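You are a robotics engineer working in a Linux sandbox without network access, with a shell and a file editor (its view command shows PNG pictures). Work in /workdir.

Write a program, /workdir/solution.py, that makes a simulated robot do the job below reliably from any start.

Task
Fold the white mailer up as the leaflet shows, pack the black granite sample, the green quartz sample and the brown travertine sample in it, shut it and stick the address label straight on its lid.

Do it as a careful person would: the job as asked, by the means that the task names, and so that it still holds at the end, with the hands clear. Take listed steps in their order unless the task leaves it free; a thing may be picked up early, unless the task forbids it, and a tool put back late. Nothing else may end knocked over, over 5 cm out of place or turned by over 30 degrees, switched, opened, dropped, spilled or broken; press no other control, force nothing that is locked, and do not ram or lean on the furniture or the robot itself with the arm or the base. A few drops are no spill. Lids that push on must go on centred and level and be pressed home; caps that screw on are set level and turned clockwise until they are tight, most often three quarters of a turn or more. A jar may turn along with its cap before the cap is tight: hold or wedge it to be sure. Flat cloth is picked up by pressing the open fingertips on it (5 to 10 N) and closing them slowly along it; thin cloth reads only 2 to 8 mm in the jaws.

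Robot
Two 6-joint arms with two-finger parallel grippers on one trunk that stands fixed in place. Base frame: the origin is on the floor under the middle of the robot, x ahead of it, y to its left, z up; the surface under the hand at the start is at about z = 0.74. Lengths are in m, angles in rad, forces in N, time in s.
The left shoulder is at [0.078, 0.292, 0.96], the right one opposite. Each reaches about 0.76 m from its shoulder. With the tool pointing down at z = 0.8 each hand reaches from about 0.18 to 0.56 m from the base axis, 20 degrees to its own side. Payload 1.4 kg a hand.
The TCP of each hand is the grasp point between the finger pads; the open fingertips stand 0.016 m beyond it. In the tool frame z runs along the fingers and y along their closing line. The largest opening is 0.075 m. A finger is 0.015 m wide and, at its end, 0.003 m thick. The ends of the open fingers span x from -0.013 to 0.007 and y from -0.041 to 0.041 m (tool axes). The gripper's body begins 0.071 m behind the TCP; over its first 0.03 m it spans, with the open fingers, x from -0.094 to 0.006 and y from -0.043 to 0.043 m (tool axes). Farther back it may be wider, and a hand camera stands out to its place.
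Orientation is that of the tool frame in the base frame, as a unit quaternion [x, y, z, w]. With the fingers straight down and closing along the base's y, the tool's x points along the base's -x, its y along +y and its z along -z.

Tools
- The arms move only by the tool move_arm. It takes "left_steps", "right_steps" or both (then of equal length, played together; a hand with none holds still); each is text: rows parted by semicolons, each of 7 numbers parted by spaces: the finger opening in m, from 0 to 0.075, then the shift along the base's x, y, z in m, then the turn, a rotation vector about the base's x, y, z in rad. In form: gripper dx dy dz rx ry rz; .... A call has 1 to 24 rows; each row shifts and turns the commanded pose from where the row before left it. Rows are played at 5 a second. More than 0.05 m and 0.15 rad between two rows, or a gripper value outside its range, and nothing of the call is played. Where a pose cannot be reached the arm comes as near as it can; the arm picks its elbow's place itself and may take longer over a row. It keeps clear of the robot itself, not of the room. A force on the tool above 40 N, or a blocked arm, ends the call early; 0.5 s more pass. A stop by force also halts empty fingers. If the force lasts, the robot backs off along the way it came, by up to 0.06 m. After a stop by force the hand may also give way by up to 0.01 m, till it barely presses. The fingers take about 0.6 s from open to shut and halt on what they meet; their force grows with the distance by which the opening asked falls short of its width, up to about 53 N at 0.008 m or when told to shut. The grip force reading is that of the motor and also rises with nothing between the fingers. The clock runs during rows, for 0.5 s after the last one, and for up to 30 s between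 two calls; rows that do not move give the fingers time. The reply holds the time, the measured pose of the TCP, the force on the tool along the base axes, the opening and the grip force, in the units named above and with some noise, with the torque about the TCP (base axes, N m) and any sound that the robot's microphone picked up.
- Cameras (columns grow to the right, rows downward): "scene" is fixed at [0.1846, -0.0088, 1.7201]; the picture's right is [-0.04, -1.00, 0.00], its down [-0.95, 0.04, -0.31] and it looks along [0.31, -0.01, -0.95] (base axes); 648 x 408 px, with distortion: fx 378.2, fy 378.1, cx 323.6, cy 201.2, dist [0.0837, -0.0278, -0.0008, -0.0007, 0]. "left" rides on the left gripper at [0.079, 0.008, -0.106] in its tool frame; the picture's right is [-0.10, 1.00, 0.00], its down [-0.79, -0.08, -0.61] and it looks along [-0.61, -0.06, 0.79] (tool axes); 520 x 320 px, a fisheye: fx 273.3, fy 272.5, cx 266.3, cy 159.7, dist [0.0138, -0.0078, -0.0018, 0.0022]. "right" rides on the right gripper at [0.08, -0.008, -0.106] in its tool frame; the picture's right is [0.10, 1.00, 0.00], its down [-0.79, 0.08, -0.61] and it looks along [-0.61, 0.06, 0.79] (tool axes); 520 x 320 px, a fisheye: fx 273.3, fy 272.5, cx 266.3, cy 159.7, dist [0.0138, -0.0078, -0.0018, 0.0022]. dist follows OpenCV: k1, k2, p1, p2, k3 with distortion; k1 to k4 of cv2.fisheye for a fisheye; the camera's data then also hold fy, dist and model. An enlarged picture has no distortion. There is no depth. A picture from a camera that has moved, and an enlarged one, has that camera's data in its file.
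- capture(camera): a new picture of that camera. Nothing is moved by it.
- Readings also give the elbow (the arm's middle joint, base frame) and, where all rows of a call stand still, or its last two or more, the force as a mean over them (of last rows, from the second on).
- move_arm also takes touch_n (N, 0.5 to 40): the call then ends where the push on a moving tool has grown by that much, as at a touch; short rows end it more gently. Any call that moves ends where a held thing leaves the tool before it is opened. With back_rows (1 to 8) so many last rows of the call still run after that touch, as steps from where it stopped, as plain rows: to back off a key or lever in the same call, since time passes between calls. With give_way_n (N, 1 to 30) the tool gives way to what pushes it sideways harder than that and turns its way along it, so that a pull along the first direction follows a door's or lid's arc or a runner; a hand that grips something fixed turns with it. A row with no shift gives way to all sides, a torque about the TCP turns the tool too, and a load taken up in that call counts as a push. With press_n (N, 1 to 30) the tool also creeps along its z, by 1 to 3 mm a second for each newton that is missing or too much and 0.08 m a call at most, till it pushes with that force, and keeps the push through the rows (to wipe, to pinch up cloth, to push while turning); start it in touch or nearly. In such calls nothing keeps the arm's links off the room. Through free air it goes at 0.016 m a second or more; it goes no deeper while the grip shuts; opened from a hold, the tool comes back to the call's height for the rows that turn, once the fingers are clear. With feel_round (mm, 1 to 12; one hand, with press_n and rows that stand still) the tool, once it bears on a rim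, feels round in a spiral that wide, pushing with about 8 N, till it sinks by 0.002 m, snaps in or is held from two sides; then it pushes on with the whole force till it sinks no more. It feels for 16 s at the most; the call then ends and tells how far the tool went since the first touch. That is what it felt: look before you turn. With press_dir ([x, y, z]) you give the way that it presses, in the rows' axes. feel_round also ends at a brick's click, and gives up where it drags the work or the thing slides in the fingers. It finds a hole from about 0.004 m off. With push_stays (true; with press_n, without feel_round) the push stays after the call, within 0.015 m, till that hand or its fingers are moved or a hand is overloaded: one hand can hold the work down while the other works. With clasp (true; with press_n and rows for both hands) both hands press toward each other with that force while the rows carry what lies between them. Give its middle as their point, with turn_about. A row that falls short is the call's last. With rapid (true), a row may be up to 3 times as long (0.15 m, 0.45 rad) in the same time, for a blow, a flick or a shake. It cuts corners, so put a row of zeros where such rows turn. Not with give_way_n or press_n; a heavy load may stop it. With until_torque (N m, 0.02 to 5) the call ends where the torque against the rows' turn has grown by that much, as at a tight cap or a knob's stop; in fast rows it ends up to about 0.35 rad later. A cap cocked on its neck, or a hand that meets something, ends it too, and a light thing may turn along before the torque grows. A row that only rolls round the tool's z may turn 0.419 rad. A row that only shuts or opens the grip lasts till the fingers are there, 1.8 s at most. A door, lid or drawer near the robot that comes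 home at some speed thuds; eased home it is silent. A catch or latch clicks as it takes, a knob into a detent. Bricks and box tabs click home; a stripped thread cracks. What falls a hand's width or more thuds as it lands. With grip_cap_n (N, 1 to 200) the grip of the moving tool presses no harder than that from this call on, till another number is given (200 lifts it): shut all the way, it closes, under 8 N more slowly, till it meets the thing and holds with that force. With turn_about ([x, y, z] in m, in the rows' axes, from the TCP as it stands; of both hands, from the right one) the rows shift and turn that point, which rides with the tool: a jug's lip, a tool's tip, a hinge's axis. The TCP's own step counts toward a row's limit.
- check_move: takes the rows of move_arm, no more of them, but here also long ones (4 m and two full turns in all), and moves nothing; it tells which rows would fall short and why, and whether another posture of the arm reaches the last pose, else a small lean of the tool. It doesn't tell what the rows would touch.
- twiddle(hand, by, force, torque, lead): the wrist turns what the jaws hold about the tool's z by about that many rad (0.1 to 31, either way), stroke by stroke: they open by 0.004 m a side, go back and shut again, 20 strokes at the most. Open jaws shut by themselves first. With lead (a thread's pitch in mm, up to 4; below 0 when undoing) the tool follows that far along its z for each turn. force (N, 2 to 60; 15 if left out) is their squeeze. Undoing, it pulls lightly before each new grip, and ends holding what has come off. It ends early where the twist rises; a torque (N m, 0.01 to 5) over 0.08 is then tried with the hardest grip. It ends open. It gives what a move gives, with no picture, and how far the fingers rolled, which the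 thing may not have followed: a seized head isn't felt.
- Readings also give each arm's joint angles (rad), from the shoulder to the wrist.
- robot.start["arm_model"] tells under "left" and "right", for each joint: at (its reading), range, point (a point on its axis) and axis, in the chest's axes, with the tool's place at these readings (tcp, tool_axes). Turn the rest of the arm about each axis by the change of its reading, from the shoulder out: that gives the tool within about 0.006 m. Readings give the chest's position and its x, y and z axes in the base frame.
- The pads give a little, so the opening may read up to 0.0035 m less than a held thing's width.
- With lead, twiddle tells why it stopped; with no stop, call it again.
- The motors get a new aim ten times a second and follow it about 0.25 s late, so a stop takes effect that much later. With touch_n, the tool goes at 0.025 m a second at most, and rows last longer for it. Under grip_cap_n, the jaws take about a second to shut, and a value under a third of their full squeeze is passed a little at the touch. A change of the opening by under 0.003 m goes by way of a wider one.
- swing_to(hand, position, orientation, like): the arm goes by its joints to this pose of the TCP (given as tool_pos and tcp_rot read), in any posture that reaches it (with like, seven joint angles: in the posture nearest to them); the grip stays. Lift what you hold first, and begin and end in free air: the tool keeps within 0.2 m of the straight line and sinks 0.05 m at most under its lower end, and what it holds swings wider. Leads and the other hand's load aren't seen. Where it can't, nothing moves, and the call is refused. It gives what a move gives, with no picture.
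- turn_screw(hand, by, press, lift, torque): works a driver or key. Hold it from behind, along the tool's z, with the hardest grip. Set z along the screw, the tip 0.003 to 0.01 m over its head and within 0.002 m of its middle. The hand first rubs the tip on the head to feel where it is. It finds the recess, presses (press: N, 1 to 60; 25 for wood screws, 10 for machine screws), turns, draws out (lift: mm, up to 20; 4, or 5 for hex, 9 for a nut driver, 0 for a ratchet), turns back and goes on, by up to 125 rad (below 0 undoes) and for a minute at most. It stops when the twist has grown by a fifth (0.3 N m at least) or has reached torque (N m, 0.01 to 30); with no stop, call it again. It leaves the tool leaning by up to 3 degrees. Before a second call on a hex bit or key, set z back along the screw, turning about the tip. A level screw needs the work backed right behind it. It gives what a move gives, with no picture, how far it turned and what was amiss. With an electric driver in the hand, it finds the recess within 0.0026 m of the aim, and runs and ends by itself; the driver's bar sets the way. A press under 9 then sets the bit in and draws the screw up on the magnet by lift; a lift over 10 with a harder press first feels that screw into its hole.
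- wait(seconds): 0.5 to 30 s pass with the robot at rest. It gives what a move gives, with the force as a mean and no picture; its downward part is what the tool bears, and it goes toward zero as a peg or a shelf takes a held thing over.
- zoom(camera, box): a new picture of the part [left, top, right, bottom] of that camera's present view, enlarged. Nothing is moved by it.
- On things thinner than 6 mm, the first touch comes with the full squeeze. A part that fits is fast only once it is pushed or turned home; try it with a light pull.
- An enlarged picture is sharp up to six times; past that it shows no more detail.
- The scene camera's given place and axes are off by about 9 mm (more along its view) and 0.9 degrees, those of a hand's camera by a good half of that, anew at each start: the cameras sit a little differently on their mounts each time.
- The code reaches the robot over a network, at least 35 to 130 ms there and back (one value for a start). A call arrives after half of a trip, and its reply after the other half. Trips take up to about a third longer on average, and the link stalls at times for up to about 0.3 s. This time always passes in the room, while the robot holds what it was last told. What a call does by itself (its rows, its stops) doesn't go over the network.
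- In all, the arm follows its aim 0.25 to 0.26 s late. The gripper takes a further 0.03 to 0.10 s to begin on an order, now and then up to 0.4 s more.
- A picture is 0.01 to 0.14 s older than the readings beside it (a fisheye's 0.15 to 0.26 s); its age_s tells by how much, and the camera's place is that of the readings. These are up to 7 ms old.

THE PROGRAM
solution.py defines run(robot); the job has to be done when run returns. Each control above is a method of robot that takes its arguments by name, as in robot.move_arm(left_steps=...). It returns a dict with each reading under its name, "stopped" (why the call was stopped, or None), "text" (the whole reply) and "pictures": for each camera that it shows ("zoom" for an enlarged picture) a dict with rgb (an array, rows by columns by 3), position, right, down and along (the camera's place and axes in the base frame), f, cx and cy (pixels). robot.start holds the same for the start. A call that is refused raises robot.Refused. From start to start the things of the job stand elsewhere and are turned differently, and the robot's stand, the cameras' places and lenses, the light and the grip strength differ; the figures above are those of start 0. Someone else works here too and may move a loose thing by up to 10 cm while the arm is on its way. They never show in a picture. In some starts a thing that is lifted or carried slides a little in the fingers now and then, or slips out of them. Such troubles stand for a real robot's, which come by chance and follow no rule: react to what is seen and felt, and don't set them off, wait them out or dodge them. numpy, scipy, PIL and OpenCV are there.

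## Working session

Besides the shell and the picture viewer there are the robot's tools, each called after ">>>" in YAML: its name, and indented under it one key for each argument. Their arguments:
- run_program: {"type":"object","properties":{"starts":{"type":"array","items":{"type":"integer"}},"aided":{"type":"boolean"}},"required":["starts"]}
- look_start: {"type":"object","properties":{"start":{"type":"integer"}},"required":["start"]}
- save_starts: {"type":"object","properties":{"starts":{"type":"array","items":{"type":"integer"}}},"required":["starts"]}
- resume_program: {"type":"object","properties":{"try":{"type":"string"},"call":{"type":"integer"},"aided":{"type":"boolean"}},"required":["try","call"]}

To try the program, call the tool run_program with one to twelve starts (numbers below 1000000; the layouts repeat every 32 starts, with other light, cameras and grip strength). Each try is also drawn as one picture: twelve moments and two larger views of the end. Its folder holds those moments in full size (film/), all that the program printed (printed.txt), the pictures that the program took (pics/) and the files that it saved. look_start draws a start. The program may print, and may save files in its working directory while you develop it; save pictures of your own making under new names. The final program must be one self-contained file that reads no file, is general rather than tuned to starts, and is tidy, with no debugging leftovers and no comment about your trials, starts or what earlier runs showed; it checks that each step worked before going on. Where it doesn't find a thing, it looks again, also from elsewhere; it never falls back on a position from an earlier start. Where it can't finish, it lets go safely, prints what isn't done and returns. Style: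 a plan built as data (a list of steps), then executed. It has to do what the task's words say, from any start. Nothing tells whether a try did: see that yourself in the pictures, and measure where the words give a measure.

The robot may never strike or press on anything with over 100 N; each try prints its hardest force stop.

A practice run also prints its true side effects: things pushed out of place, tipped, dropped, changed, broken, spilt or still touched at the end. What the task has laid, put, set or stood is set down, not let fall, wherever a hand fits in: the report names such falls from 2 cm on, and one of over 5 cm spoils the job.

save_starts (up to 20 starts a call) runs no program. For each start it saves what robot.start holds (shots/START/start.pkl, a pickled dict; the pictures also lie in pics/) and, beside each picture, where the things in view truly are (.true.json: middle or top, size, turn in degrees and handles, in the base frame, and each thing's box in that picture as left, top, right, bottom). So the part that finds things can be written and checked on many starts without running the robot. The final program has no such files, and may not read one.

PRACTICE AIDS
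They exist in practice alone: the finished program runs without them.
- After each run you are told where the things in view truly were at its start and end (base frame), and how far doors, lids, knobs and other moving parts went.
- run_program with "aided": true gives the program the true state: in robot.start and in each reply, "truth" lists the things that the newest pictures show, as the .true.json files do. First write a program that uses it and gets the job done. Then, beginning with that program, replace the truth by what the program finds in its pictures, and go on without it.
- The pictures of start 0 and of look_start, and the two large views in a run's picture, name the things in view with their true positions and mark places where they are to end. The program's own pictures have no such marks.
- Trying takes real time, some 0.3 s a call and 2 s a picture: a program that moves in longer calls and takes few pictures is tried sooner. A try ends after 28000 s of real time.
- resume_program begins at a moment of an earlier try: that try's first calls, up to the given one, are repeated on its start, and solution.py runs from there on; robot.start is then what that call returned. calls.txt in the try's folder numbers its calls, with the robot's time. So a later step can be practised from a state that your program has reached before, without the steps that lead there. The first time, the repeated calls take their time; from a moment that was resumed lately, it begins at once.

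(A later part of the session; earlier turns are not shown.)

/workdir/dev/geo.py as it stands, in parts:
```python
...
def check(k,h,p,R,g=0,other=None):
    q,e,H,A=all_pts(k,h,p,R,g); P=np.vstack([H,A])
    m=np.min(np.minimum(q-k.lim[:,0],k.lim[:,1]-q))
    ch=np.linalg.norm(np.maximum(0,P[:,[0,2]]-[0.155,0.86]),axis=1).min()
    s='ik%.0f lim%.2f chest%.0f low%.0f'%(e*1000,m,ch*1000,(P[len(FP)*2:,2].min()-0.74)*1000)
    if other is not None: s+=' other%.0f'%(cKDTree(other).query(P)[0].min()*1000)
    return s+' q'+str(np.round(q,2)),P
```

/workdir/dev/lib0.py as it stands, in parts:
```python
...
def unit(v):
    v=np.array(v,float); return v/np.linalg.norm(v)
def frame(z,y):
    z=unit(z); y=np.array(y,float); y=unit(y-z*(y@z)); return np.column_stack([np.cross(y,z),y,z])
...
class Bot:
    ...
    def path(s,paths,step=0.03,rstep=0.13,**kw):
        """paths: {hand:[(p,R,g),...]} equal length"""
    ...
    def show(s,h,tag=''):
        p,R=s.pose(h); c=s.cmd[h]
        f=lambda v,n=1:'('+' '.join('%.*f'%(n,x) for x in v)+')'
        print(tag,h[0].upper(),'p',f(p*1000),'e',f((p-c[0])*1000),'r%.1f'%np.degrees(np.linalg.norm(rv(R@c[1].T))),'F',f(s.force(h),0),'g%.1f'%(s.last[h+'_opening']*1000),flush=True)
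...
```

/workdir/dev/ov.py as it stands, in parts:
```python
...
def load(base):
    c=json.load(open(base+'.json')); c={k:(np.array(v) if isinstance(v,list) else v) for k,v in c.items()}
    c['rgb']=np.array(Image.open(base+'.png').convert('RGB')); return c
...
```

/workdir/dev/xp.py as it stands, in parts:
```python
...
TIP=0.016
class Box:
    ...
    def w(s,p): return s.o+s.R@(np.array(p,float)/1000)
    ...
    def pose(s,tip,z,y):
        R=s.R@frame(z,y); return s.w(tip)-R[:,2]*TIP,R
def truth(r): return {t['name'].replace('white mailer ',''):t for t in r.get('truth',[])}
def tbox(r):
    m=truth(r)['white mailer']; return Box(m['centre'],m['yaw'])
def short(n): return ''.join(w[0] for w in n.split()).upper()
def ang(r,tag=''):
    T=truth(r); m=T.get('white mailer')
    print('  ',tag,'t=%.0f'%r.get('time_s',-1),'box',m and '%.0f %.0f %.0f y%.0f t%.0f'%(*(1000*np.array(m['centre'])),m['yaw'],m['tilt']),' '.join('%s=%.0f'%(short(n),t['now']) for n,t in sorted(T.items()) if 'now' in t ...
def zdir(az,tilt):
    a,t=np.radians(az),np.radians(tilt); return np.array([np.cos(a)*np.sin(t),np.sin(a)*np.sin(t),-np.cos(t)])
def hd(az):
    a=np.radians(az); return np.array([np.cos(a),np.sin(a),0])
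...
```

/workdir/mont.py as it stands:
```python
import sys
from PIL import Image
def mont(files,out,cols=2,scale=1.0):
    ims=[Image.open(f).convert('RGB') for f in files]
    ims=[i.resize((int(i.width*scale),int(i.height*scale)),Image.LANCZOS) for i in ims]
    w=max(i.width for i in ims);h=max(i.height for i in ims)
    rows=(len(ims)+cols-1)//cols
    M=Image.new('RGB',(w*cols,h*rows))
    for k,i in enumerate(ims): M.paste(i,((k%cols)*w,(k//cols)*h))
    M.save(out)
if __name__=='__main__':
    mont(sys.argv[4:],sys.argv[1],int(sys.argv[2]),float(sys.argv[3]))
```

```bash
cd /workdir; R=$(ls -d runs/* | tail -1); cat $R/log.txt
```

```text
    t=0 box 411 -19 741 y-103 t0 
STOP stopped in row 2 (left hand): the force on the tool changed by as much
hold L p (441.7 -41.8 757.4) e (-1.4 -0.4 -4.2) r1.3 F (0 7 18) g0.0
 R p (253.0 -53.0 814.4) e (-1.2 -2.3 -0.1) r0.3 F (-0 -3 1) g0.0
 R p (254.5 -51.1 734.4) e (0.3 -0.4 -0.1) r0.4 F (-1 -1 2) g0.0
 R p (264.5 -54.8 732.8) e (-4.3 -0.7 -1.7) r1.1 F (-4 -0 2) g0.0
    t=16 box 411 -19 741 y-103 t0 
top 15 107 R p (269.1 -59.5 751.6) e (-8.4 -3.4 -4.9) r2.2 F (-2 -0 -4) g0.0
 L p (443.9 -44.4 757.2) e (2.2 -2.6 -0.2) r1.0 F (3 8 21) g0.0
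    t=17 box 414 -23 742 y-102 t1 BW=1 FW=13
   rel t=18 box 414 -23 741 y-102 t0 FW=1
   5s t=24 box 414 -23 741 y-102 t0 FW=1
top 30 97 R p (273.5 -62.4 767.4) e (-11.0 -4.7 -6.5) r3.0 F (-5 0 -4) g0.0
 L p (444.7 -45.5 757.9) e (3.0 -3.7 0.5) r1.2 F (1 5 19) g0.0
    t=26 box 414 -24 744 y-101 t3 BW=3 FW=19
   rel t=28 box 414 -24 741 y-101 t0 FW=2
   5s t=33 box 414 -24 741 y-102 t0 FW=2
top 45 83 R p (285.3 -65.8 782.7) e (-10.3 -5.5 -6.1) r2.9 F (-3 -3 -2) g0.0
 L p (445.2 -46.3 757.1) e (3.5 -4.5 -0.3) r1.6 F (2 6 20) g0.0
    t=36 box 415 -25 742 y-101 t1 BW=1 FW=39
   rel t=38 box 415 -25 741 y-101 t0 FW=11
   5s t=44 box 415 -25 741 y-101 t0 FW=11
top 60 66 R p (303.6 -65.1 796.0) e (-6.6 -1.5 -4.2) r1.7 F (-2 0 -3) g0.0
 L p (445.7 -47.6 756.8) e (4.0 -5.8 -0.6) r1.9 F (1 7 21) g0.0
    t=47 box 415 -27 742 y-101 t1 BW=1 FW=56
   rel t=50 box 415 -27 741 y-101 t0 FW=23
   5s t=55 box 415 -27 741 y-101 t0 FW=23
top 90 43 R p (328.5 -69.4 805.0) e (-6.6 -0.0 -3.0) r1.8 F (-4 -0 -0) g0.0
 L p (445.9 -48.4 756.5) e (4.2 -6.6 -0.9) r2.2 F (-1 6 18) g0.0
    t=59 box 415 -28 741 y-101 t0 FW=78
   rel t=62 box 415 -28 741 y-100 t0 FW=40
   5s t=68 box 415 -28 741 y-100 t0 FW=39
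top 110 26 R p (347.0 -74.1 803.7) e (-5.5 -0.7 -1.8) r1.3 F (-4 -1 1) g0.0
 L p (446.0 -48.8 756.6) e (4.3 -7.0 -0.8) r2.3 F (-1 4 19) g0.0
    t=72 box 415 -28 741 y-100 t0 FW=97
   rel t=74 box 415 -29 741 y-100 t0 FW=58
   5s t=80 box 415 -29 741 y-100 t0 FW=58
top 130 9 R p (362.8 -79.9 795.6) e (-5.3 -2.9 -1.5) r1.0 F (-5 -2 3) g0.0
 L p (446.1 -49.1 756.5) e (4.4 -7.3 -0.9) r2.4 F (1 6 18) g0.0
    t=84 box 415 -29 741 y-100 t0 FW=116
   rel t=86 box 415 -29 741 y-100 t0 FW=72
   5s t=92 box 415 -29 741 y-100 t0 FW=72
   20s t=113 box 415 -29 741 y-100 t0 FW=72
   20s t=133 box 415 -30 741 y-100 t0 FW=72
   20s t=154 box 415 -30 741 y-100 t0 FW=72
```

```bash
cd /workdir
tail -8 runs/015_start0/calls.txt | cut -c1-150; ls runs/015_start0/pics; cat > dev/t1.py <<'E'
from xp import *
st=pickle.load(open('/workdir/shots/0/start.pkl','rb')); K={h:Kin(st,h) for h in('left','right')}
print(K['right'].lim)
B=Box([0.415,-0.030],-100)
for h,U in (('right',30),('left',-30)):
  for sg in (1,-1):
    for a in (45,72,90,117,135,150):
        r=np.radians(a); w=np.array([0,-np.cos(r),np.sin(r)]); n=np.array([0,np.sin(r),np.cos(r)])
        p,R=B.pose(np.array([U,-54,1.5])+50*w,-w,sg*n)
        print(h,sg,a,check(K[h],h,p,R,0.003)[0])
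E
cd dev; python t1.py
```

```text
27 83.6 s move_arm
28 83.7 s capture
29 86.5 s move_arm
30 92.1 s wait
31 112.7 s wait
32 133.3 s wait
33 154.0 s wait
34 154.1 s capture
000_left.json
000_left.png
000_right.json
000_right.png
000_scene.json
000_scene.png
029_scene.json
029_scene.png
039_scene.json
039_scene.png
049_scene.json
049_scene.png
[[-2.5831  3.0194]
 [-1.5359  2.0595]
 [ 0.0349  3.0543]
 [-1.5359  1.5359]
 [ 0.0349  3.1067]
 [-2.0595  2.0595]]
right 1 45 ik126 lim0.00 chest24 low55 q[ 1.06  0.4   2.51 -0.1   2.3   2.06]
right 1 72 ik90 lim0.00 chest99 low102 q[0.78 0.34 2.22 0.39 1.82 2.06]
right 1 90 ik62 lim0.00 chest141 low122 q[0.62 0.5  1.92 0.72 1.57 2.06]
right 1 117 ik16 lim0.00 chest200 low88 q[0.45 0.93 1.28 1.32 1.3  2.06]
right 1 135 ik144 lim0.00 chest185 low55 q[0.38 1.47 0.34 1.54 1.19 1.99]
right 1 150 ik198 lim0.04 chest190 low23 q[0.34 1.42 0.58 1.5  1.12 1.87]
right -1 45 ik0 lim0.78 chest35 low55 q[ 1.15  0.63  2.07  0.21  2.33 -0.34]
right -1 72 ik0 lim0.96 chest114 low102 q[ 0.92  0.59  1.83  0.58  1.85 -0.5 ]
right -1 90 ik0 lim0.65 chest156 low122 q[ 0.77  0.73  1.53  0.88  1.57 -0.63]
right -1 117 ik4 lim0.00 chest193 low88 q[ 0.59  1.22  0.73  1.54  1.25 -0.86]
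right -1 135 ik99 lim0.00 chest155 low55 q[ 0.52  1.61  0.03  1.54  1.1  -1.03]
right -1 150 ik187 lim0.14 chest179 low23 q[ 0.47  1.41  0.53  1.4   1.01 -1.17]
left 1 45 ik0 lim0.82 chest32 low55 q[ 1.15  0.57  2.24 -0.18  2.2  -0.77]
left 1 72 ik0 lim1.03 chest109 low102 q[ 0.95  0.61  1.81  0.5   1.79 -0.82]
left 1 90 ik0 lim0.58 chest151 low122 q[ 0.84  0.82  1.36  0.96  1.57 -0.9 ]
left 1 117 ik54 lim0.00 chest132 low88 q[ 0.72  1.55  0.03  1.54  1.33 -1.07]
left 1 135 ik139 lim0.18 chest171 low55 q[ 0.67  1.31  0.62  1.36  1.23 -1.19]
left 1 150 ik192 lim0.17 chest162 low23 q[ 0.64  1.39  0.53  1.36  1.16 -1.3 ]
left -1 45 ik26 lim0.00 chest41 low55 q[ 0.96  0.43  2.57 -0.47  2.09  2.06]
left -1 72 ik17 lim0.00 chest125 low102 q[0.77 0.43 2.1  0.35 1.74 2.06]
left -1 90 ik1 lim0.00 chest167 low122 q[0.67 0.65 1.67 0.82 1.57 2.06]
left -1 117 ik65 lim0.00 chest182 low88 q[0.57 1.32 0.51 1.54 1.4  1.92]
left -1 135 ik144 lim0.09 chest189 low55 q[0.52 1.29 0.68 1.44 1.31 1.86]
left -1 150 ik196 lim0.15 chest178 low23 q[0.5  1.39 0.55 1.39 1.27 1.78]
```

```bash
cd /workdir; cat > solution.py <<'E'
import sys; sys.path.insert(0,'/workdir/dev')
from xp import *
def run(robot):
    sys.stdout=open('log.txt','w')
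    b=Bot(robot); B=Box([0.411,-0.019],-103); ang(robot.start)
    z=zdir(100,25); y=-hd(100)
    U=65
    def W(a):
        r=np.radians(a)
        return np.array([U,-54-52*np.cos(r)-2*np.sin(r),1.5+52*np.sin(r)-2*np.cos(r)])
    b.cmd['right']=B.pose(W(75),z,y); b.g['right']=0
    def arc(a0,a1):
        b.path({'right':[(*B.pose(W(a),z,y),None) for a in np.linspace(a0,a1,int(abs(a1-a0)/5)+1)[1:]]}); b.show('right','to %d'%a1); ang(b.last)
    arc(75,130)
    for i in range(3):
        r=robot.wait(seconds=10); ang(r,'hold'); print(r['right_wrist_force'])
    arc(130,75); ang(robot.wait(seconds=10))
    for i in range(3):
        arc(75,130); arc(130,75)
    arc(75,130)
    b.g['left']=0
    b.rel('left',[0.02,0.1,0.1]); ang(b.last)
    B=tbox(b.last)
    arc(130,150); arc(150,85)
    robot.capture(camera='scene')
    ang(robot.wait(seconds=5))
E
```

```text
(no output)
```

>>> resume_program:
  try: "015_start0"
  call: 33
  aided: true

```text
start 0: the program ran to its end; ended at 234 s after 18 calls; force stops 0; side effects: none; picture: runs/016_start0/film.png
truly, at the start (base frame, m): white mailer middle [0.411, -0.019, 0.741], turned -103.0 degrees; black granite sample middle [0.384, 0.251, 0.748], turned 6.0 degrees; white mailer inside top [0.415, -0.02, 0.743], turned -103.0 degrees; green quartz sample middle [0.552, 0.275, 0.748], turned 57.0 degrees; brown travertine sample middle [0.618, 0.158, 0.748], turned -125.0 degrees; address label middle [0.633, -0.259, 0.8], turned -121.0 degrees; white mailer right front ear middle [0.301, -0.101, 0.741], turned to -0.0 degrees (shut 90.0, open 0.0); white mailer right outer wall middle [0.385, -0.137, 0.741], turned to -0.0 degrees (shut 90.0, open 0.0); white mailer right wall top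 middle [0.376, -0.177, 0.741], turned to 0.0 degrees (shut 90.0, open 0.0); white mailer front wall middle [0.322, 0.001, 0.741], turned to -0.0 degrees (shut 90.0, open 0.0); white mailer right inner wall middle [0.368, -0.216, 0.741], turned to 0.0 degrees (shut 90.0, open 0.0); white mailer right back ear middle [0.477, -0.14, 0.741], turned to 0.0 degrees (shut 90.0, open 0.0); white mailer back wall middle [0.501, -0.039, 0.741], turned to -0.0 degrees (shut 90.0, open 0.0); white mailer left front ear middle [0.346, 0.102, 0.741], turned to -0.0 degrees (shut 90.0, open 0.0); white mailer left outer wall middle [0.438, 0.099, 0.741], turned to -0.0 degrees (shut 90.0, open 0.0); white mailer right lid wing middle [0.566, -0.156, 0.741], turned to 0.0 degrees (shut 90.0, open 0.0)
truly, at the end (base frame, m): white mailer middle [0.501, -0.047, 0.741], turned -84.0 degrees; black granite sample middle [0.384, 0.251, 0.748], turned 6.0 degrees; white mailer inside top [0.505, -0.047, 0.743], turned -84.0 degrees; green quartz sample middle [0.552, 0.275, 0.748], turned 57.0 degrees; brown travertine sample middle [0.618, 0.158, 0.748], turned -125.0 degrees; address label middle [0.633, -0.259, 0.8], turned -121.0 degrees; white mailer left front ear middle [0.425, 0.05, 0.775], turned to 0.0 degrees (shut 90.0, open 0.0); white mailer front wall middle [0.434, -0.053, 0.776], turned to 69.3 degrees (shut 90.0, open 0.0); white mailer right front ear middle [0.445, -0.157, 0.775], turned to 0.0 degrees (shut 90.0, open 0.0); white mailer left outer wall middle [0.489, 0.073, 0.741], turned to -0.0 degrees (shut 90.0, open 0.0); white mailer left wall top middle [0.485, 0.114, 0.741], turned to 0.0 degrees (shut 90.0, open 0.0); white mailer left inner wall middle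 [0.482, 0.154, 0.742], turned to -0.0 degrees (shut 90.0, open 0.0); white mailer left back ear middle [0.581, 0.065, 0.742], turned to 0.0 degrees (shut 90.0, open 0.0); white mailer right outer wall middle [0.513, -0.167, 0.742], turned to 0.0 degrees (shut 90.0, open 0.0); white mailer back wall middle [0.592, -0.038, 0.742], turned to 0.0 degrees (shut 90.0, open 0.0); white mailer right wall top middle [0.517, -0.208, 0.742], turned to -0.0 degrees (shut 90.0, open 0.0)
truly, parts that move: white mailer right front ear turns from 90 (shut) to 0 (open) degrees: -0 at the start, -0 to -0 on the way, 0 at the end; white mailer right outer wall turns from 90 (shut) to 0 (open) degrees: -0 at the start, -0 to 0.3 on the way, 0 at the end; white mailer right wall top turns from 90 (shut) to 0 (open) degrees: 0 at the start, 0 to 0 on the way, -0 at the end; white mailer front wall turns from 90 (shut) to 0 (open) degrees: -0 at the start, -0 to 117.9 on the way, 69.3 at the end; white mailer right inner wall turns from 90 (shut) to 0 (open) degrees: 0 at the start, 0 to 0 on the way, -0 at the end; white mailer right back ear turns from 90 (shut) to 0 (open) degrees: 0 at the start, 0 to 0 on the way, 0 at the end; white mailer back wall turns from 90 (shut) to 0 (open) degrees: -0 at the start, -0 to 3.1 on the way, 0 at the end; white mailer left front ear turns from 90 (shut) to 0 (open) degrees: -0 at the start, -0 to 0.1 on the way, 0 at the end
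```

```bash
cd /workdir; R=$(ls -d runs/* | tail -1); cat $R/log.txt
```

```text
    t=154 box 415 -30 741 y-100 t0 FW=72
to 130 R p (364.2 -79.7 796.4) e (-3.9 -2.7 -0.7) r0.8 F (-2 2 2) g0.0
    t=157 box 415 -30 741 y-100 t0 FW=117
   hold t=167 box 415 -31 741 y-100 t0 FW=118
[-2.1, 0.5, 2.7]
   hold t=178 box 415 -31 741 y-100 t0 FW=118
[-1.8, 0.3, 2.9]
   hold t=189 box 415 -31 741 y-100 t0 FW=118
[-1.7, 0.1, 2.3]
to 75 R p (321.9 -68.8 804.8) e (-0.1 -2.4 -0.9) r0.3 F (1 1 -1) g0.0
    t=191 box 415 -31 741 y-100 t0 FW=73
    t=202 box 415 -31 741 y-100 t0 FW=73
to 130 R p (365.4 -79.3 796.9) e (-2.7 -2.3 -0.2) r0.6 F (-3 -1 2) g0.0
    t=205 box 415 -31 741 y-100 t0 FW=118
to 75 R p (321.7 -68.5 804.3) e (-0.3 -2.1 -1.4) r0.3 F (1 -0 -0) g0.0
    t=208 box 415 -31 741 y-100 t0 FW=73
to 130 R p (365.2 -79.2 796.7) e (-2.9 -2.2 -0.4) r0.6 F (-3 -3 3) g0.0
    t=210 box 415 -31 741 y-100 t0 FW=118
to 75 R p (321.8 -68.8 804.7) e (-0.2 -2.4 -1.0) r0.3 F (1 0 -2) g0.0
    t=213 box 415 -31 741 y-100 t0 FW=73
to 130 R p (364.9 -79.6 797.1) e (-3.2 -2.6 -0.0) r0.6 F (-3 -1 2) g0.0
    t=216 box 415 -32 741 y-100 t0 FW=117
to 75 R p (321.8 -68.1 805.0) e (-0.2 -1.7 -0.7) r0.2 F (0 1 -1) g0.0
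    t=219 box 415 -32 741 y-100 t0 FW=73
to 130 R p (365.6 -79.5 796.6) e (-2.5 -2.5 -0.5) r0.6 F (-4 -2 3) g0.0
    t=222 box 415 -32 741 y-100 t0 FW=118
    t=223 box 450 -36 742 y-95 t0 FW=74
to 150 R p (427.1 -102.9 783.5) e (-0.6 -2.4 -0.2) r0.6 F (-1 -1 1) g0.0
    t=225 box 501 -47 742 y-84 t0 FW=73
to 85 R p (376.9 -98.7 806.2) e (-0.4 -2.6 -1.4) r0.3 F (1 1 -1) g0.0
    t=228 box 501 -47 741 y-84 t0 FW=69
    t=234 box 501 -47 741 y-84 t0 FW=69
```

```bash
cd /workdir
cat >> dev/xp.py <<'E'
def rows0(g,n): return ';'.join(['%f 0 0 0 0 0 0'%g]*n)
def tips(b,h):
    p,R=b.pose(h); g=b.last[h+'_opening']; return p+R[:,2]*TIP+R[:,1]*g/2,p+R[:,2]*TIP-R[:,1]*g/2
def tq(b,h): return np.round(b.last[h+'_torque'],2)
E
cat > solution.py <<'E'
import sys; sys.path.insert(0,'/workdir/dev')
from xp import *
def pinch(b,B,h,H,d,sA,lean,W=18,N=10,top=50):
    robot=b.r
    d=B.R@np.array(d,float); H=B.w(H); up=np.array([0,0,1.]); ax=np.cross(d,up)
    g=0.075
    rad=unit((H-[0.06,0.3 if h=='left' else -0.3,0])*[1,1,0])
    R0=frame([0,0,-1],d)
    if R0[:,0]@rad>0: R0=frame([0,0,-1],-d)
    R0=frame(-up*np.cos(np.radians(lean))-R0[:,0]*np.sin(np.radians(lean)),R0[:,1])
    def pose(phi,dz,g=0.075):
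        Q=rm(ax*np.radians(phi)); A=H+d*sA/1000+up*dz/1000
        R=Q@R0; return A+Q@d*g/2-R[:,2]*TIP,R
    b.go(h,*pose(0,50),g)
    zz=[]
    for phi in (-9,5):
        b.go(h,*pose(phi,30)); b.go(h,*pose(phi,-15),touch_n=6); b.show(h,'touch %d'%phi)
        t=tips(b,h); t=sorted(t,key=lambda x:x@d); zz.append((t[1] if phi<0 else t[0])[2]); print('  tips z',[round(x[2]*1000-740,1) for x in t],tq(b,h))
    lvl=np.degrees((zz[0]-zz[1])/g); dz=zz[1]*1000-740; print('level',lvl,'dz',dz)
    b.go(h,*pose(lvl+1,dz+10)); b.go(h,*pose(lvl+1,dz-1),step=0.004)
    robot.zoom(camera=h,box=[130,60,400,240])
    b.go(h,*pose(lvl+1,dz-W/1.7),step=0.004); b.show(h,'press'); print(tq(b,h),[round(x[2]*1000-740,1) for x in tips(b,h)])
    b.last=robot.move_arm(**{h+'_steps':rows0(0,10)},grip_cap_n=N); b.g[h]=0; b.show(h,'shut'); print(b.last[h+'_gripper_force']); ang(b.last)
    gg=b.last[h+'_opening']
    robot.zoom(camera=h,box=[130,60,400,240])
    for phi in (5,10,20,30,40,top):
        b.go(h,*pose(lvl+1+phi,dz-W/1.7),rstep=0.04); b.show(h,'phi %d'%phi); ang(b.last)
        if b.last[h+'_opening']<0.02: break
    robot.zoom(camera=h,box=[130,60,400,240])
    b.go(h,*pose(lvl+1+phi,dz+5)); b.go(h,None,None,0.075,grip_cap_n=200)
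    b.go(h,*pose(lvl+1+phi,dz+60)); b.go(h,*pose(0,100)); ang(b.last,'end')
def run(robot):
    sys.stdout=open('log.txt','w')
    b=Bot(robot); B=tbox(robot.start); ang(robot.start)
    b.path({'left':[([0.3,0.3,0.95],DOWN,None)],'right':[([0.3,-0.25,0.95],DOWN,None)]})
    pinch(b,B,'right',[80,-84,0],[1,0,0],-12,0,top=45)
    B=tbox(b.last)
    pinch(b,B,'right',[72.3,189,0],[1,0,0],-1,0,top=45)
E
```

```text
(no output)
```

>>> run_program:
  starts: [5]
  aided: true

```text
start 5: the program crashed; ended at 54 s after 37 calls; force stops 0; side effects: none; picture: runs/017_start5/film.png
truly, at the start (base frame, m): white mailer middle [0.399, -0.021, 0.741], turned -115.0 degrees; black granite sample middle [0.329, 0.248, 0.748], turned -106.0 degrees; white mailer inside top [0.402, -0.023, 0.743], turned -115.0 degrees; green quartz sample middle [0.413, 0.254, 0.748], turned -96.0 degrees; brown travertine sample middle [0.574, 0.156, 0.748], turned 84.0 degrees; address label middle [0.53, -0.264, 0.8], turned -116.0 degrees; white mailer right outer wall middle [0.347, -0.13, 0.741], turned to -0.0 degrees (shut 90.0, open 0.0); white mailer right wall top middle [0.33, -0.167, 0.741], turned to 0.0 degrees (shut 90.0, open 0.0); white mailer right front ear middle [0.273, -0.077, 0.741], turned to -0.0 degrees (shut 90.0, open 0.0); white mailer right inner wall middle [0.313, -0.204, 0.741], turned to 0.0 degrees (shut 90.0, open 0.0); white mailer right back ear middle [0.436, -0.153, 0.741], turned to 0.0 degrees (shut 90.0, open 0.0); white mailer front wall middle [0.316, 0.018, 0.741], turned to -0.0 degrees (shut 90.0, open 0.0); white mailer back wall middle [0.482, -0.06, 0.741], turned to -0.0 degrees (shut 90.0, open 0.0);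 white mailer right lid wing middle [0.52, -0.188, 0.741], turned to 0.0 degrees (shut 90.0, open 0.0); white mailer left front ear middle [0.362, 0.112, 0.741], turned to -0.0 degrees (shut 90.0, open 0.0); white mailer left outer wall middle [0.45, 0.089, 0.741], turned to -0.0 degrees (shut 90.0, open 0.0)
truly, at the end (base frame, m): white mailer middle [0.393, -0.027, 0.742], turned -114.0 degrees; black granite sample middle [0.329, 0.248, 0.748], turned -106.0 degrees; white mailer inside top [0.397, -0.028, 0.743], turned -114.0 degrees; green quartz sample middle [0.413, 0.254, 0.748], turned -96.0 degrees; brown travertine sample middle [0.574, 0.156, 0.748], turned 84.0 degrees; address label middle [0.564, -0.224, 0.767], turned -90.0 degrees; white mailer right lid wing middle [0.518, -0.191, 0.741], turned to -0.0 degrees (shut 90.0, open 0.0); label feeder middle [0.56, -0.282, 0.77], turned -113.0 degrees; white mailer right back ear middle [0.434, -0.158, 0.742], turned to 0.0 degrees (shut 90.0, open 0.0); white mailer lid middle [0.559, -0.1, 0.741], turned to 0.0 degrees (shut 90.0, open 0.0); white mailer tuck flap middle [0.638, -0.135, 0.741], turned to -0.0 degrees (shut 90.0, open 0.0); white mailer back wall middle [0.477, -0.064, 0.742], turned to -0.0 degrees (shut 90.0, open 0.0); white mailer right outer wall middle [0.344, -0.137, 0.742], turned to 0.0 degrees (shut 90.0, open 0.0); white mailer right wall top middle [0.328, -0.175, 0.742], turned to 0.0 degrees (shut 90.0, open 0.0); white mailer left lid wing middle [0.599, -0.008, 0.742], turned to 0.0 degrees (shut 90.0, open 0.0); white mailer right inner wall middle [0.312, -0.212, 0.742], turned to 0.0 degrees (shut 90.0, open 0.0)
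truly, parts that move: white mailer right outer wall turns from 90 (shut) to 0 (open) degrees: -0 at the start, -0 to -0 on the way, 0 at the end; white mailer right wall top turns from 90 (shut) to 0 (open) degrees: 0 at the start, 0 to 0 on the way, 0 at the end; white mailer right front ear turns from 90 (shut) to 0 (open) degrees: -0 at the start, -0 to 12.8 on the way, 5.3 at the end; white mailer right inner wall turns from 90 (shut) to 0 (open) degrees: 0 at the start, 0 to 0 on the way, 0 at the end; white mailer right back ear turns from 90 (shut) to 0 (open) degrees: 0 at the start, 0 to 0 on the way, 0 at the end; white mailer front wall turns from 90 (shut) to 0 (open) degrees: -0 at the start, -0 to -0 on the way, 0 at the end; white mailer back wall turns from 90 (shut) to 0 (open) degrees: -0 at the start, -0.1 to -0 on the way, -0 at the end; white mailer right lid wing turns from 90 (shut) to 0 (open) degrees: 0 at the start, 0 to 0 on the way, -0 at the end
Traceback (most recent call last):
  File "solution.py", line 38, in run
    pinch(b,B,'right',[72.3,189,0],[1,0,0],-1,0,top=45)
    ~~~~~^^^^^^^^^^^^^^^^^^^^^^^^^^^^^^^^^^^^^^^^^^^^^^
  File "solution.py", line 31, in pinch
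    b.go(h,*pose(lvl+1+phi,dz+60)); b.go(h,*pose(0,100)); ang(b.last,'end')
    ~~~~^^^^^^^^^^^^^^^^^^^^^^^^^^
  File "/workdir/dev/lib0.py", line 43, in go
    def go(s,h,p=None,R=None,g=None,**kw): return s.path({h:[(p,R,g)]},**kw)
                                                  ~~~~~~^^^^^^^^^^^^^^^^^^^^
  File "/workdir/dev/lib0.py", line 40, in path
    s.extra(); raise RuntimeError('reach')
               ^^^^^^^^^^^^^^^^^^^^^^^^^^^
RuntimeError: reach
```

```bash
cd /workdir; R=$(ls -d runs/* | tail -1); cat $R/log.txt; ls $R/pics
```

```text
    t=0 box 399 -21 741 y-115 t0 
STOP stopped in row 2 (right hand): the force on the tool changed by as muc
touch -9 R p (278.5 -84.4 762.0) e (0.0 0.0 0.0) r0.0 F (2 0 3) g75.0
  tips z [np.float64(12.0), np.float64(0.4)] [-0.16  0.04  0.02]
STOP stopped in row 2 (right hand): the force on the tool changed by as muc
touch 5 R p (275.0 -79.1 762.0) e (0.0 0.0 0.0) r0.0 F (0 -2 1) g75.0
  tips z [np.float64(2.9), np.float64(9.2)] [ 0.1   0.   -0.02]
level -1.916457529018668 dz 2.880456800516754
press R p (279.4 -80.3 755.3) e (1.2 1.0 7.6) r0.6 F (1 -8 27) g74.5
[ 0.56 -0.5  -0.16] [np.float64(-0.1), np.float64(-1.3)]
shut R p (279.5 -79.0 755.4) e (1.3 2.3 7.7) r1.0 F (2 -3 24) g61.2
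9.0
    t=21 box 397 -23 742 y-115 t0 
phi 5 R p (280.3 -77.2 758.6) e (1.5 2.8 7.7) r0.8 F (3 -6 23) g61.0
    t=22 box 397 -23 742 y-115 t0 RFE=7
phi 10 R p (280.6 -77.2 761.5) e (1.0 1.2 7.5) r0.9 F (2 -2 22) g57.5
    t=24 box 397 -23 742 y-115 t0 RFE=13
phi 20 R p (282.3 -72.6 765.7) e (0.9 1.9 6.0) r0.9 F (2 -0 12) g42.3
    t=26 box 396 -24 742 y-115 t0 RFE=5
phi 30 R p (286.7 -67.7 765.5) e (3.1 2.1 1.0) r0.5 F (0 0 0) g17.5
    t=28 box 393 -27 742 y-114 t0 RFE=5
   end t=33 box 393 -27 742 y-114 t0 RFE=5
STOP stopped in row 1 (right hand): the force on the tool changed by as muc
touch -9 R p (506.6 -199.3 793.3) e (0.0 0.0 0.0) r0.0 F (-3 -0 1) g75.0
  tips z [np.float64(42.6), np.float64(32.4)] [-0.02  0.03 -0.07]
STOP stopped in row 1 (right hand): the force on the tool changed by as muc
touch 5 R p (511.0 -202.4 791.5) e (0.0 0.0 0.0) r0.0 F (-2 -0 0) g75.0
  tips z [np.float64(31.8), np.float64(39.4)] [-0.03  0.07 -0.02]
level 0.46114537364331504 dz 31.750596964438273
press R p (508.6 -202.7 786.7) e (-13.0 0.2 8.6) r3.2 F (-7 1 11) g75.0
[-0.56 -0.21 -0.06] [np.float64(28.8), np.float64(32.7)]
shut R p (522.8 -202.8 779.1) e (1.2 0.1 1.0) r0.7 F (-3 -1 0) g0.0
44.5
    t=50 box 393 -27 742 y-114 t0 
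phi 5 R p (524.2 -202.6 780.8) e (2.0 -1.2 -0.5) r0.6 F (2 1 0) g0.0
    t=51 box 393 -27 742 y-114 t0 
   | right hand out of reach, approached as far as the arm can: row 2 (row 2: joint 4 at its end (1 is at the shoulder); short by 0.015 m and 0.0 rad)
000_left.json
000_left.png
000_right.json
000_right.png
000_scene.json
000_scene.png
011_zoom.json
011_zoom.png
015_zoom.json
015_zoom.png
021_zoom.json
021_zoom.png
035_zoom.json
035_zoom.png
039_zoom.json
039_zoom.png
041_zoom.json
041_zoom.png
```

```bash
cd /workdir; R=runs/017_start5; python mont.py /tmp/m.png 2 1 $R/pics/011_zoom.png $R/pics/015_zoom.png $R/pics/021_zoom.png $R/pics/035_zoom.png
```

```text
(no output)
```

View /tmp/m.png

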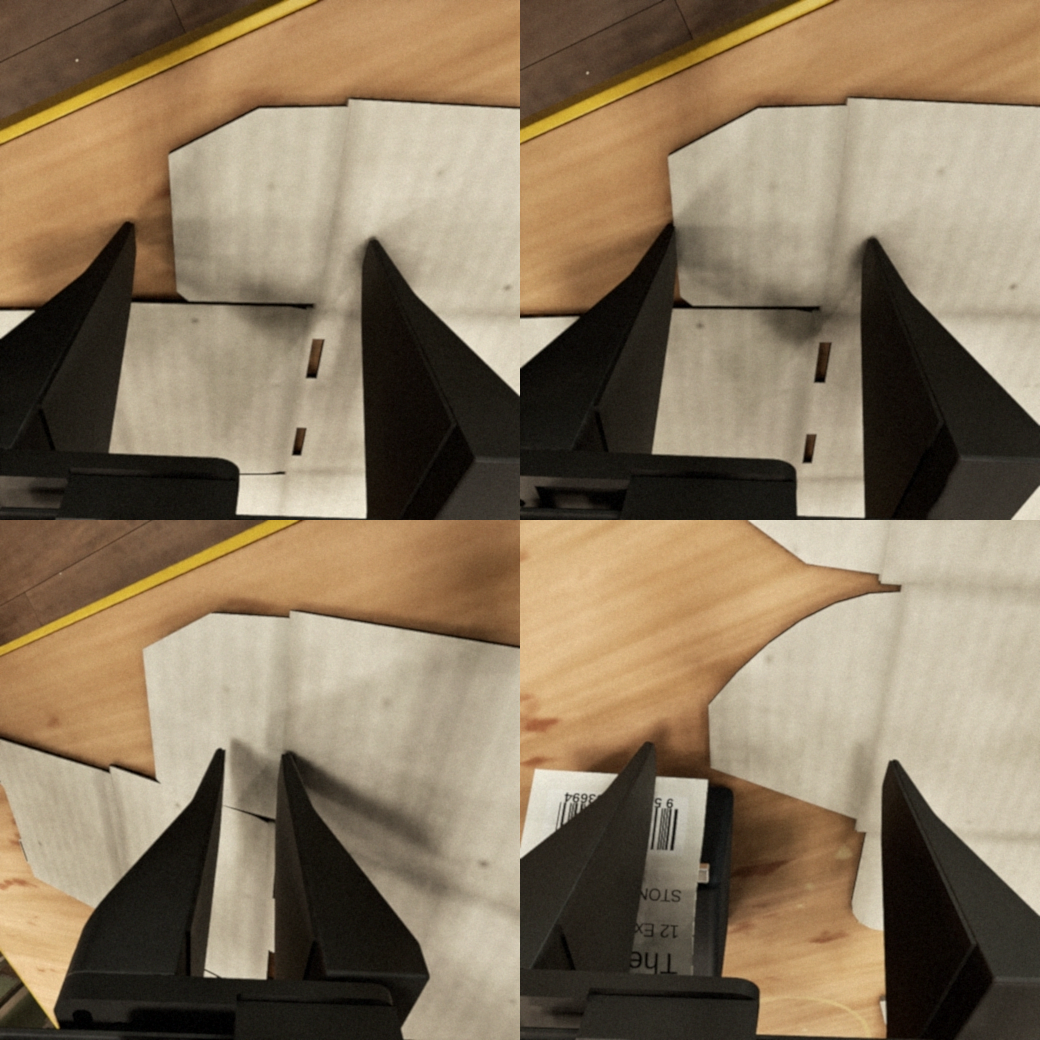

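```bash
cd /workdir; cat > dev/lay.py <<'E'
from xp import *
def outline():
    R=[(0,-128.5),(80.3,-128.5),(80.3,-126),(104.5,-125),(129.3,-110.5),(129.3,-57),(158,-55.2),(165,-51),(239.7,-48),(239.7,48),(165,51),(158,55.2),(129.3,57),(129.3,110.5),(104.5,125),(80.3,128.5),(72.3,130.3),(96,136.6),(114,149),(137.5,175.5),(137.5,203),(72.3,225.5),(67.3,233),(67.3,285),(50,301),(0,301)]
    return np.array(R+[(-a,b) for a,b in R[::-1]],float)
if __name__=='__main__':
    ims=[]
    for s in range(16):
        t=json.load(open(f'/workdir/shots/{s}/pics/000_scene.true.json')); T={x['name']:x for x in (t if isinstance(t,list) else t['things'])}
        im=np.full((380,380,3),255,np.uint8)
        def px(P): P=np.atleast_2d(P); return np.stack([190-P[:,1]*400,380-(P[:,0]-0.0)*400],-1).astype(np.int32)
        m=T['white mailer']; B=Box(m['centre'],m['yaw'])
        cv2.fillPoly(im,[px(np.array([B.w([*p,0]) for p in outline()]))],(200,200,200))
        def rect(c,yaw,a,b,col,off=0):
            Q=Box(c,yaw); cv2.fillPoly(im,[px(np.array([Q.w([x*a/2,y*b/2+off,0]) for x,y in((1,1),(1,-1),(-1,-1),(-1,1))]))],col)
        for n,x in T.items():
            if 'sample' in n and 'centre' in x and 'goal' not in n: rect(x['centre'],x['yaw'],45,60,(0,120,0))
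            if n=='address label': rect(x['centre'],x['yaw'],68,101,(0,0,0),36); rect(x['centre'],x['yaw'],56,80,(0,0,255))
        for y in(0.3,-0.3): cv2.circle(im,tuple(px([0.06,y])[0]),8,(255,0,0),-1); cv2.circle(im,tuple(px([0.06,y])[0]),200,(255,200,200),1)
        cv2.line(im,tuple(px([0.168,.2])[0]),tuple(px([0.168,-.2])[0]),(255,0,0))
        cv2.putText(im,str(s),(5,20),0,0.7,(0,0,0),2); cv2.rectangle(im,(0,0),(379,379),(0,0,0)); ims.append(im)
    cv2.imwrite('/tmp/m.png',np.vstack([np.hstack(ims[i:i+4]) for i in range(0,16,4)]))
E
cd dev; python lay.py
```

```text
(no output)
```

View /tmp/m.png

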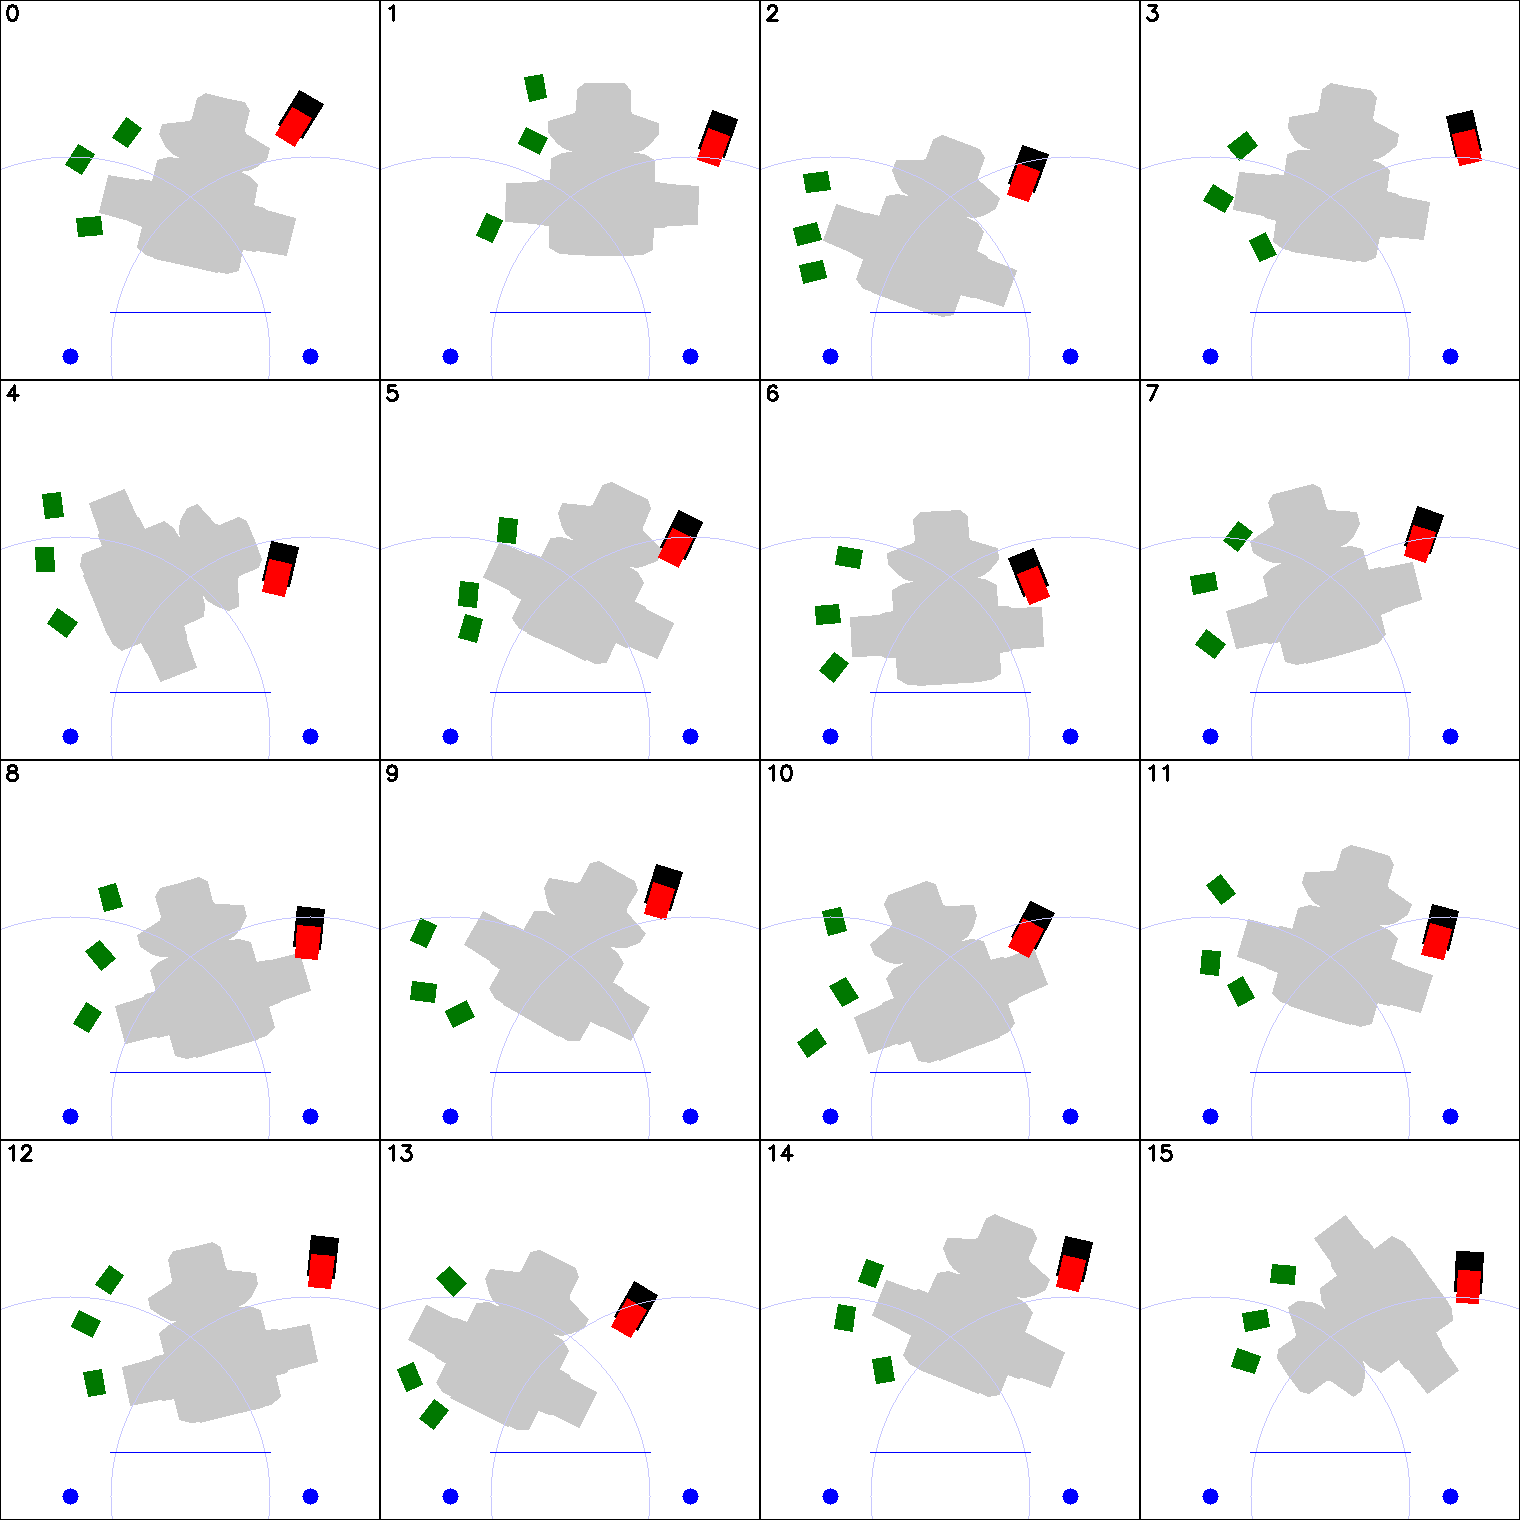

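```bash
cd /workdir
cat > solution.py <<'E'
import sys; sys.path.insert(0,'/workdir/dev')
from xp import *
def pinch(b,B,h,H,d,sA,lean,W=18,N=10,top=45,mode='fast'):
    robot=b.r; print('---',H,W,N,mode)
    d=B.R@np.array(d,float); H=B.w(H); up=np.array([0,0,1.]); ax=np.cross(d,up)
    g=0.075
    rad=unit((H-[0.06,0.3 if h=='left' else -0.3,0])*[1,1,0])
    R0=frame([0,0,-1],d)
    if R0[:,0]@rad>0: R0=frame([0,0,-1],-d)
    R0=frame(-up*np.cos(np.radians(lean))-R0[:,0]*np.sin(np.radians(lean)),R0[:,1])
    def pose(phi,dz,g=0.075):
        Q=rm(ax*np.radians(phi)); A=H+d*sA/1000+up*dz/1000
        R=Q@R0; return A+Q@d*g/2-R[:,2]*TIP,R
    b.go(h,*pose(0,70),g)
    zz=[]
    for phi in (-9,5):
        b.go(h,*pose(phi,30)); b.go(h,*pose(phi,-15),touch_n=6)
        t=tips(b,h); t=sorted(t,key=lambda x:x@d); zz.append((t[1] if phi<0 else t[0])[2])
    lvl=np.degrees((zz[0]-zz[1])/g); dz=zz[1]*1000-740; print('level %.1f dz %.1f'%(lvl,dz))
    b.go(h,*pose(lvl+0.5,dz+10)); b.go(h,*pose(lvl+0.5,dz-W/2.4),step=0.004); b.show(h,'press')
    b.last=robot.move_arm(**{h+'_steps':rows0(0,8)},grip_cap_n=N); b.g[h]=0; b.show(h,'shut'); print(b.last[h+'_gripper_force'])
    if mode=='fast':
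        b.path({h:[(*pose(lvl+phi,dz-W/2.4),None) for phi in np.linspace(0,top,7)[1:]]},rstep=0.149); b.show(h,'top'); ang(b.last); phi=top
    if mode=='creep':
        phi=7
        b.go(h,*pose(lvl+phi,dz-W/2.4)); b.show(h,'top'); ang(b.last)
        for i in range(6):
            r=robot.wait(seconds=1); print(r['time_s'],r[h+'_opening'],[(short(n),t['now']) for n,t in truth(r).items() if abs(t.get('now',0))>0.5])
    b.go(h,*pose(lvl+1+phi,dz+5)); b.go(h,None,None,0.075,grip_cap_n=200)
    b.go(h,*pose(0,100)); ang(b.last,'end')
def run(robot):
    sys.stdout=open('log.txt','w')
    b=Bot(robot); B=tbox(robot.start); ang(robot.start)
    b.path({'left':[([0.3,0.35,0.95],DOWN,None)],'right':[([0.3,-0.25,0.95],DOWN,None)]})
    pinch(b,B,'right',[80,-84,0],[1,0,0],-12,0,mode='creep'); B=tbox(b.last)
    pinch(b,B,'right',[-80,-84,0],[-1,0,0],-12,0,W=18,N=10); B=tbox(b.last)
    pinch(b,B,'right',[-80,84,0],[-1,0,0],-12,10,W=26,N=18); B=tbox(b.last)
    pinch(b,B,'right',[80,84,0],[1,0,0],-12,0,W=18,N=6,top=30); B=tbox(b.last)
E
```

```text
(no output)
```

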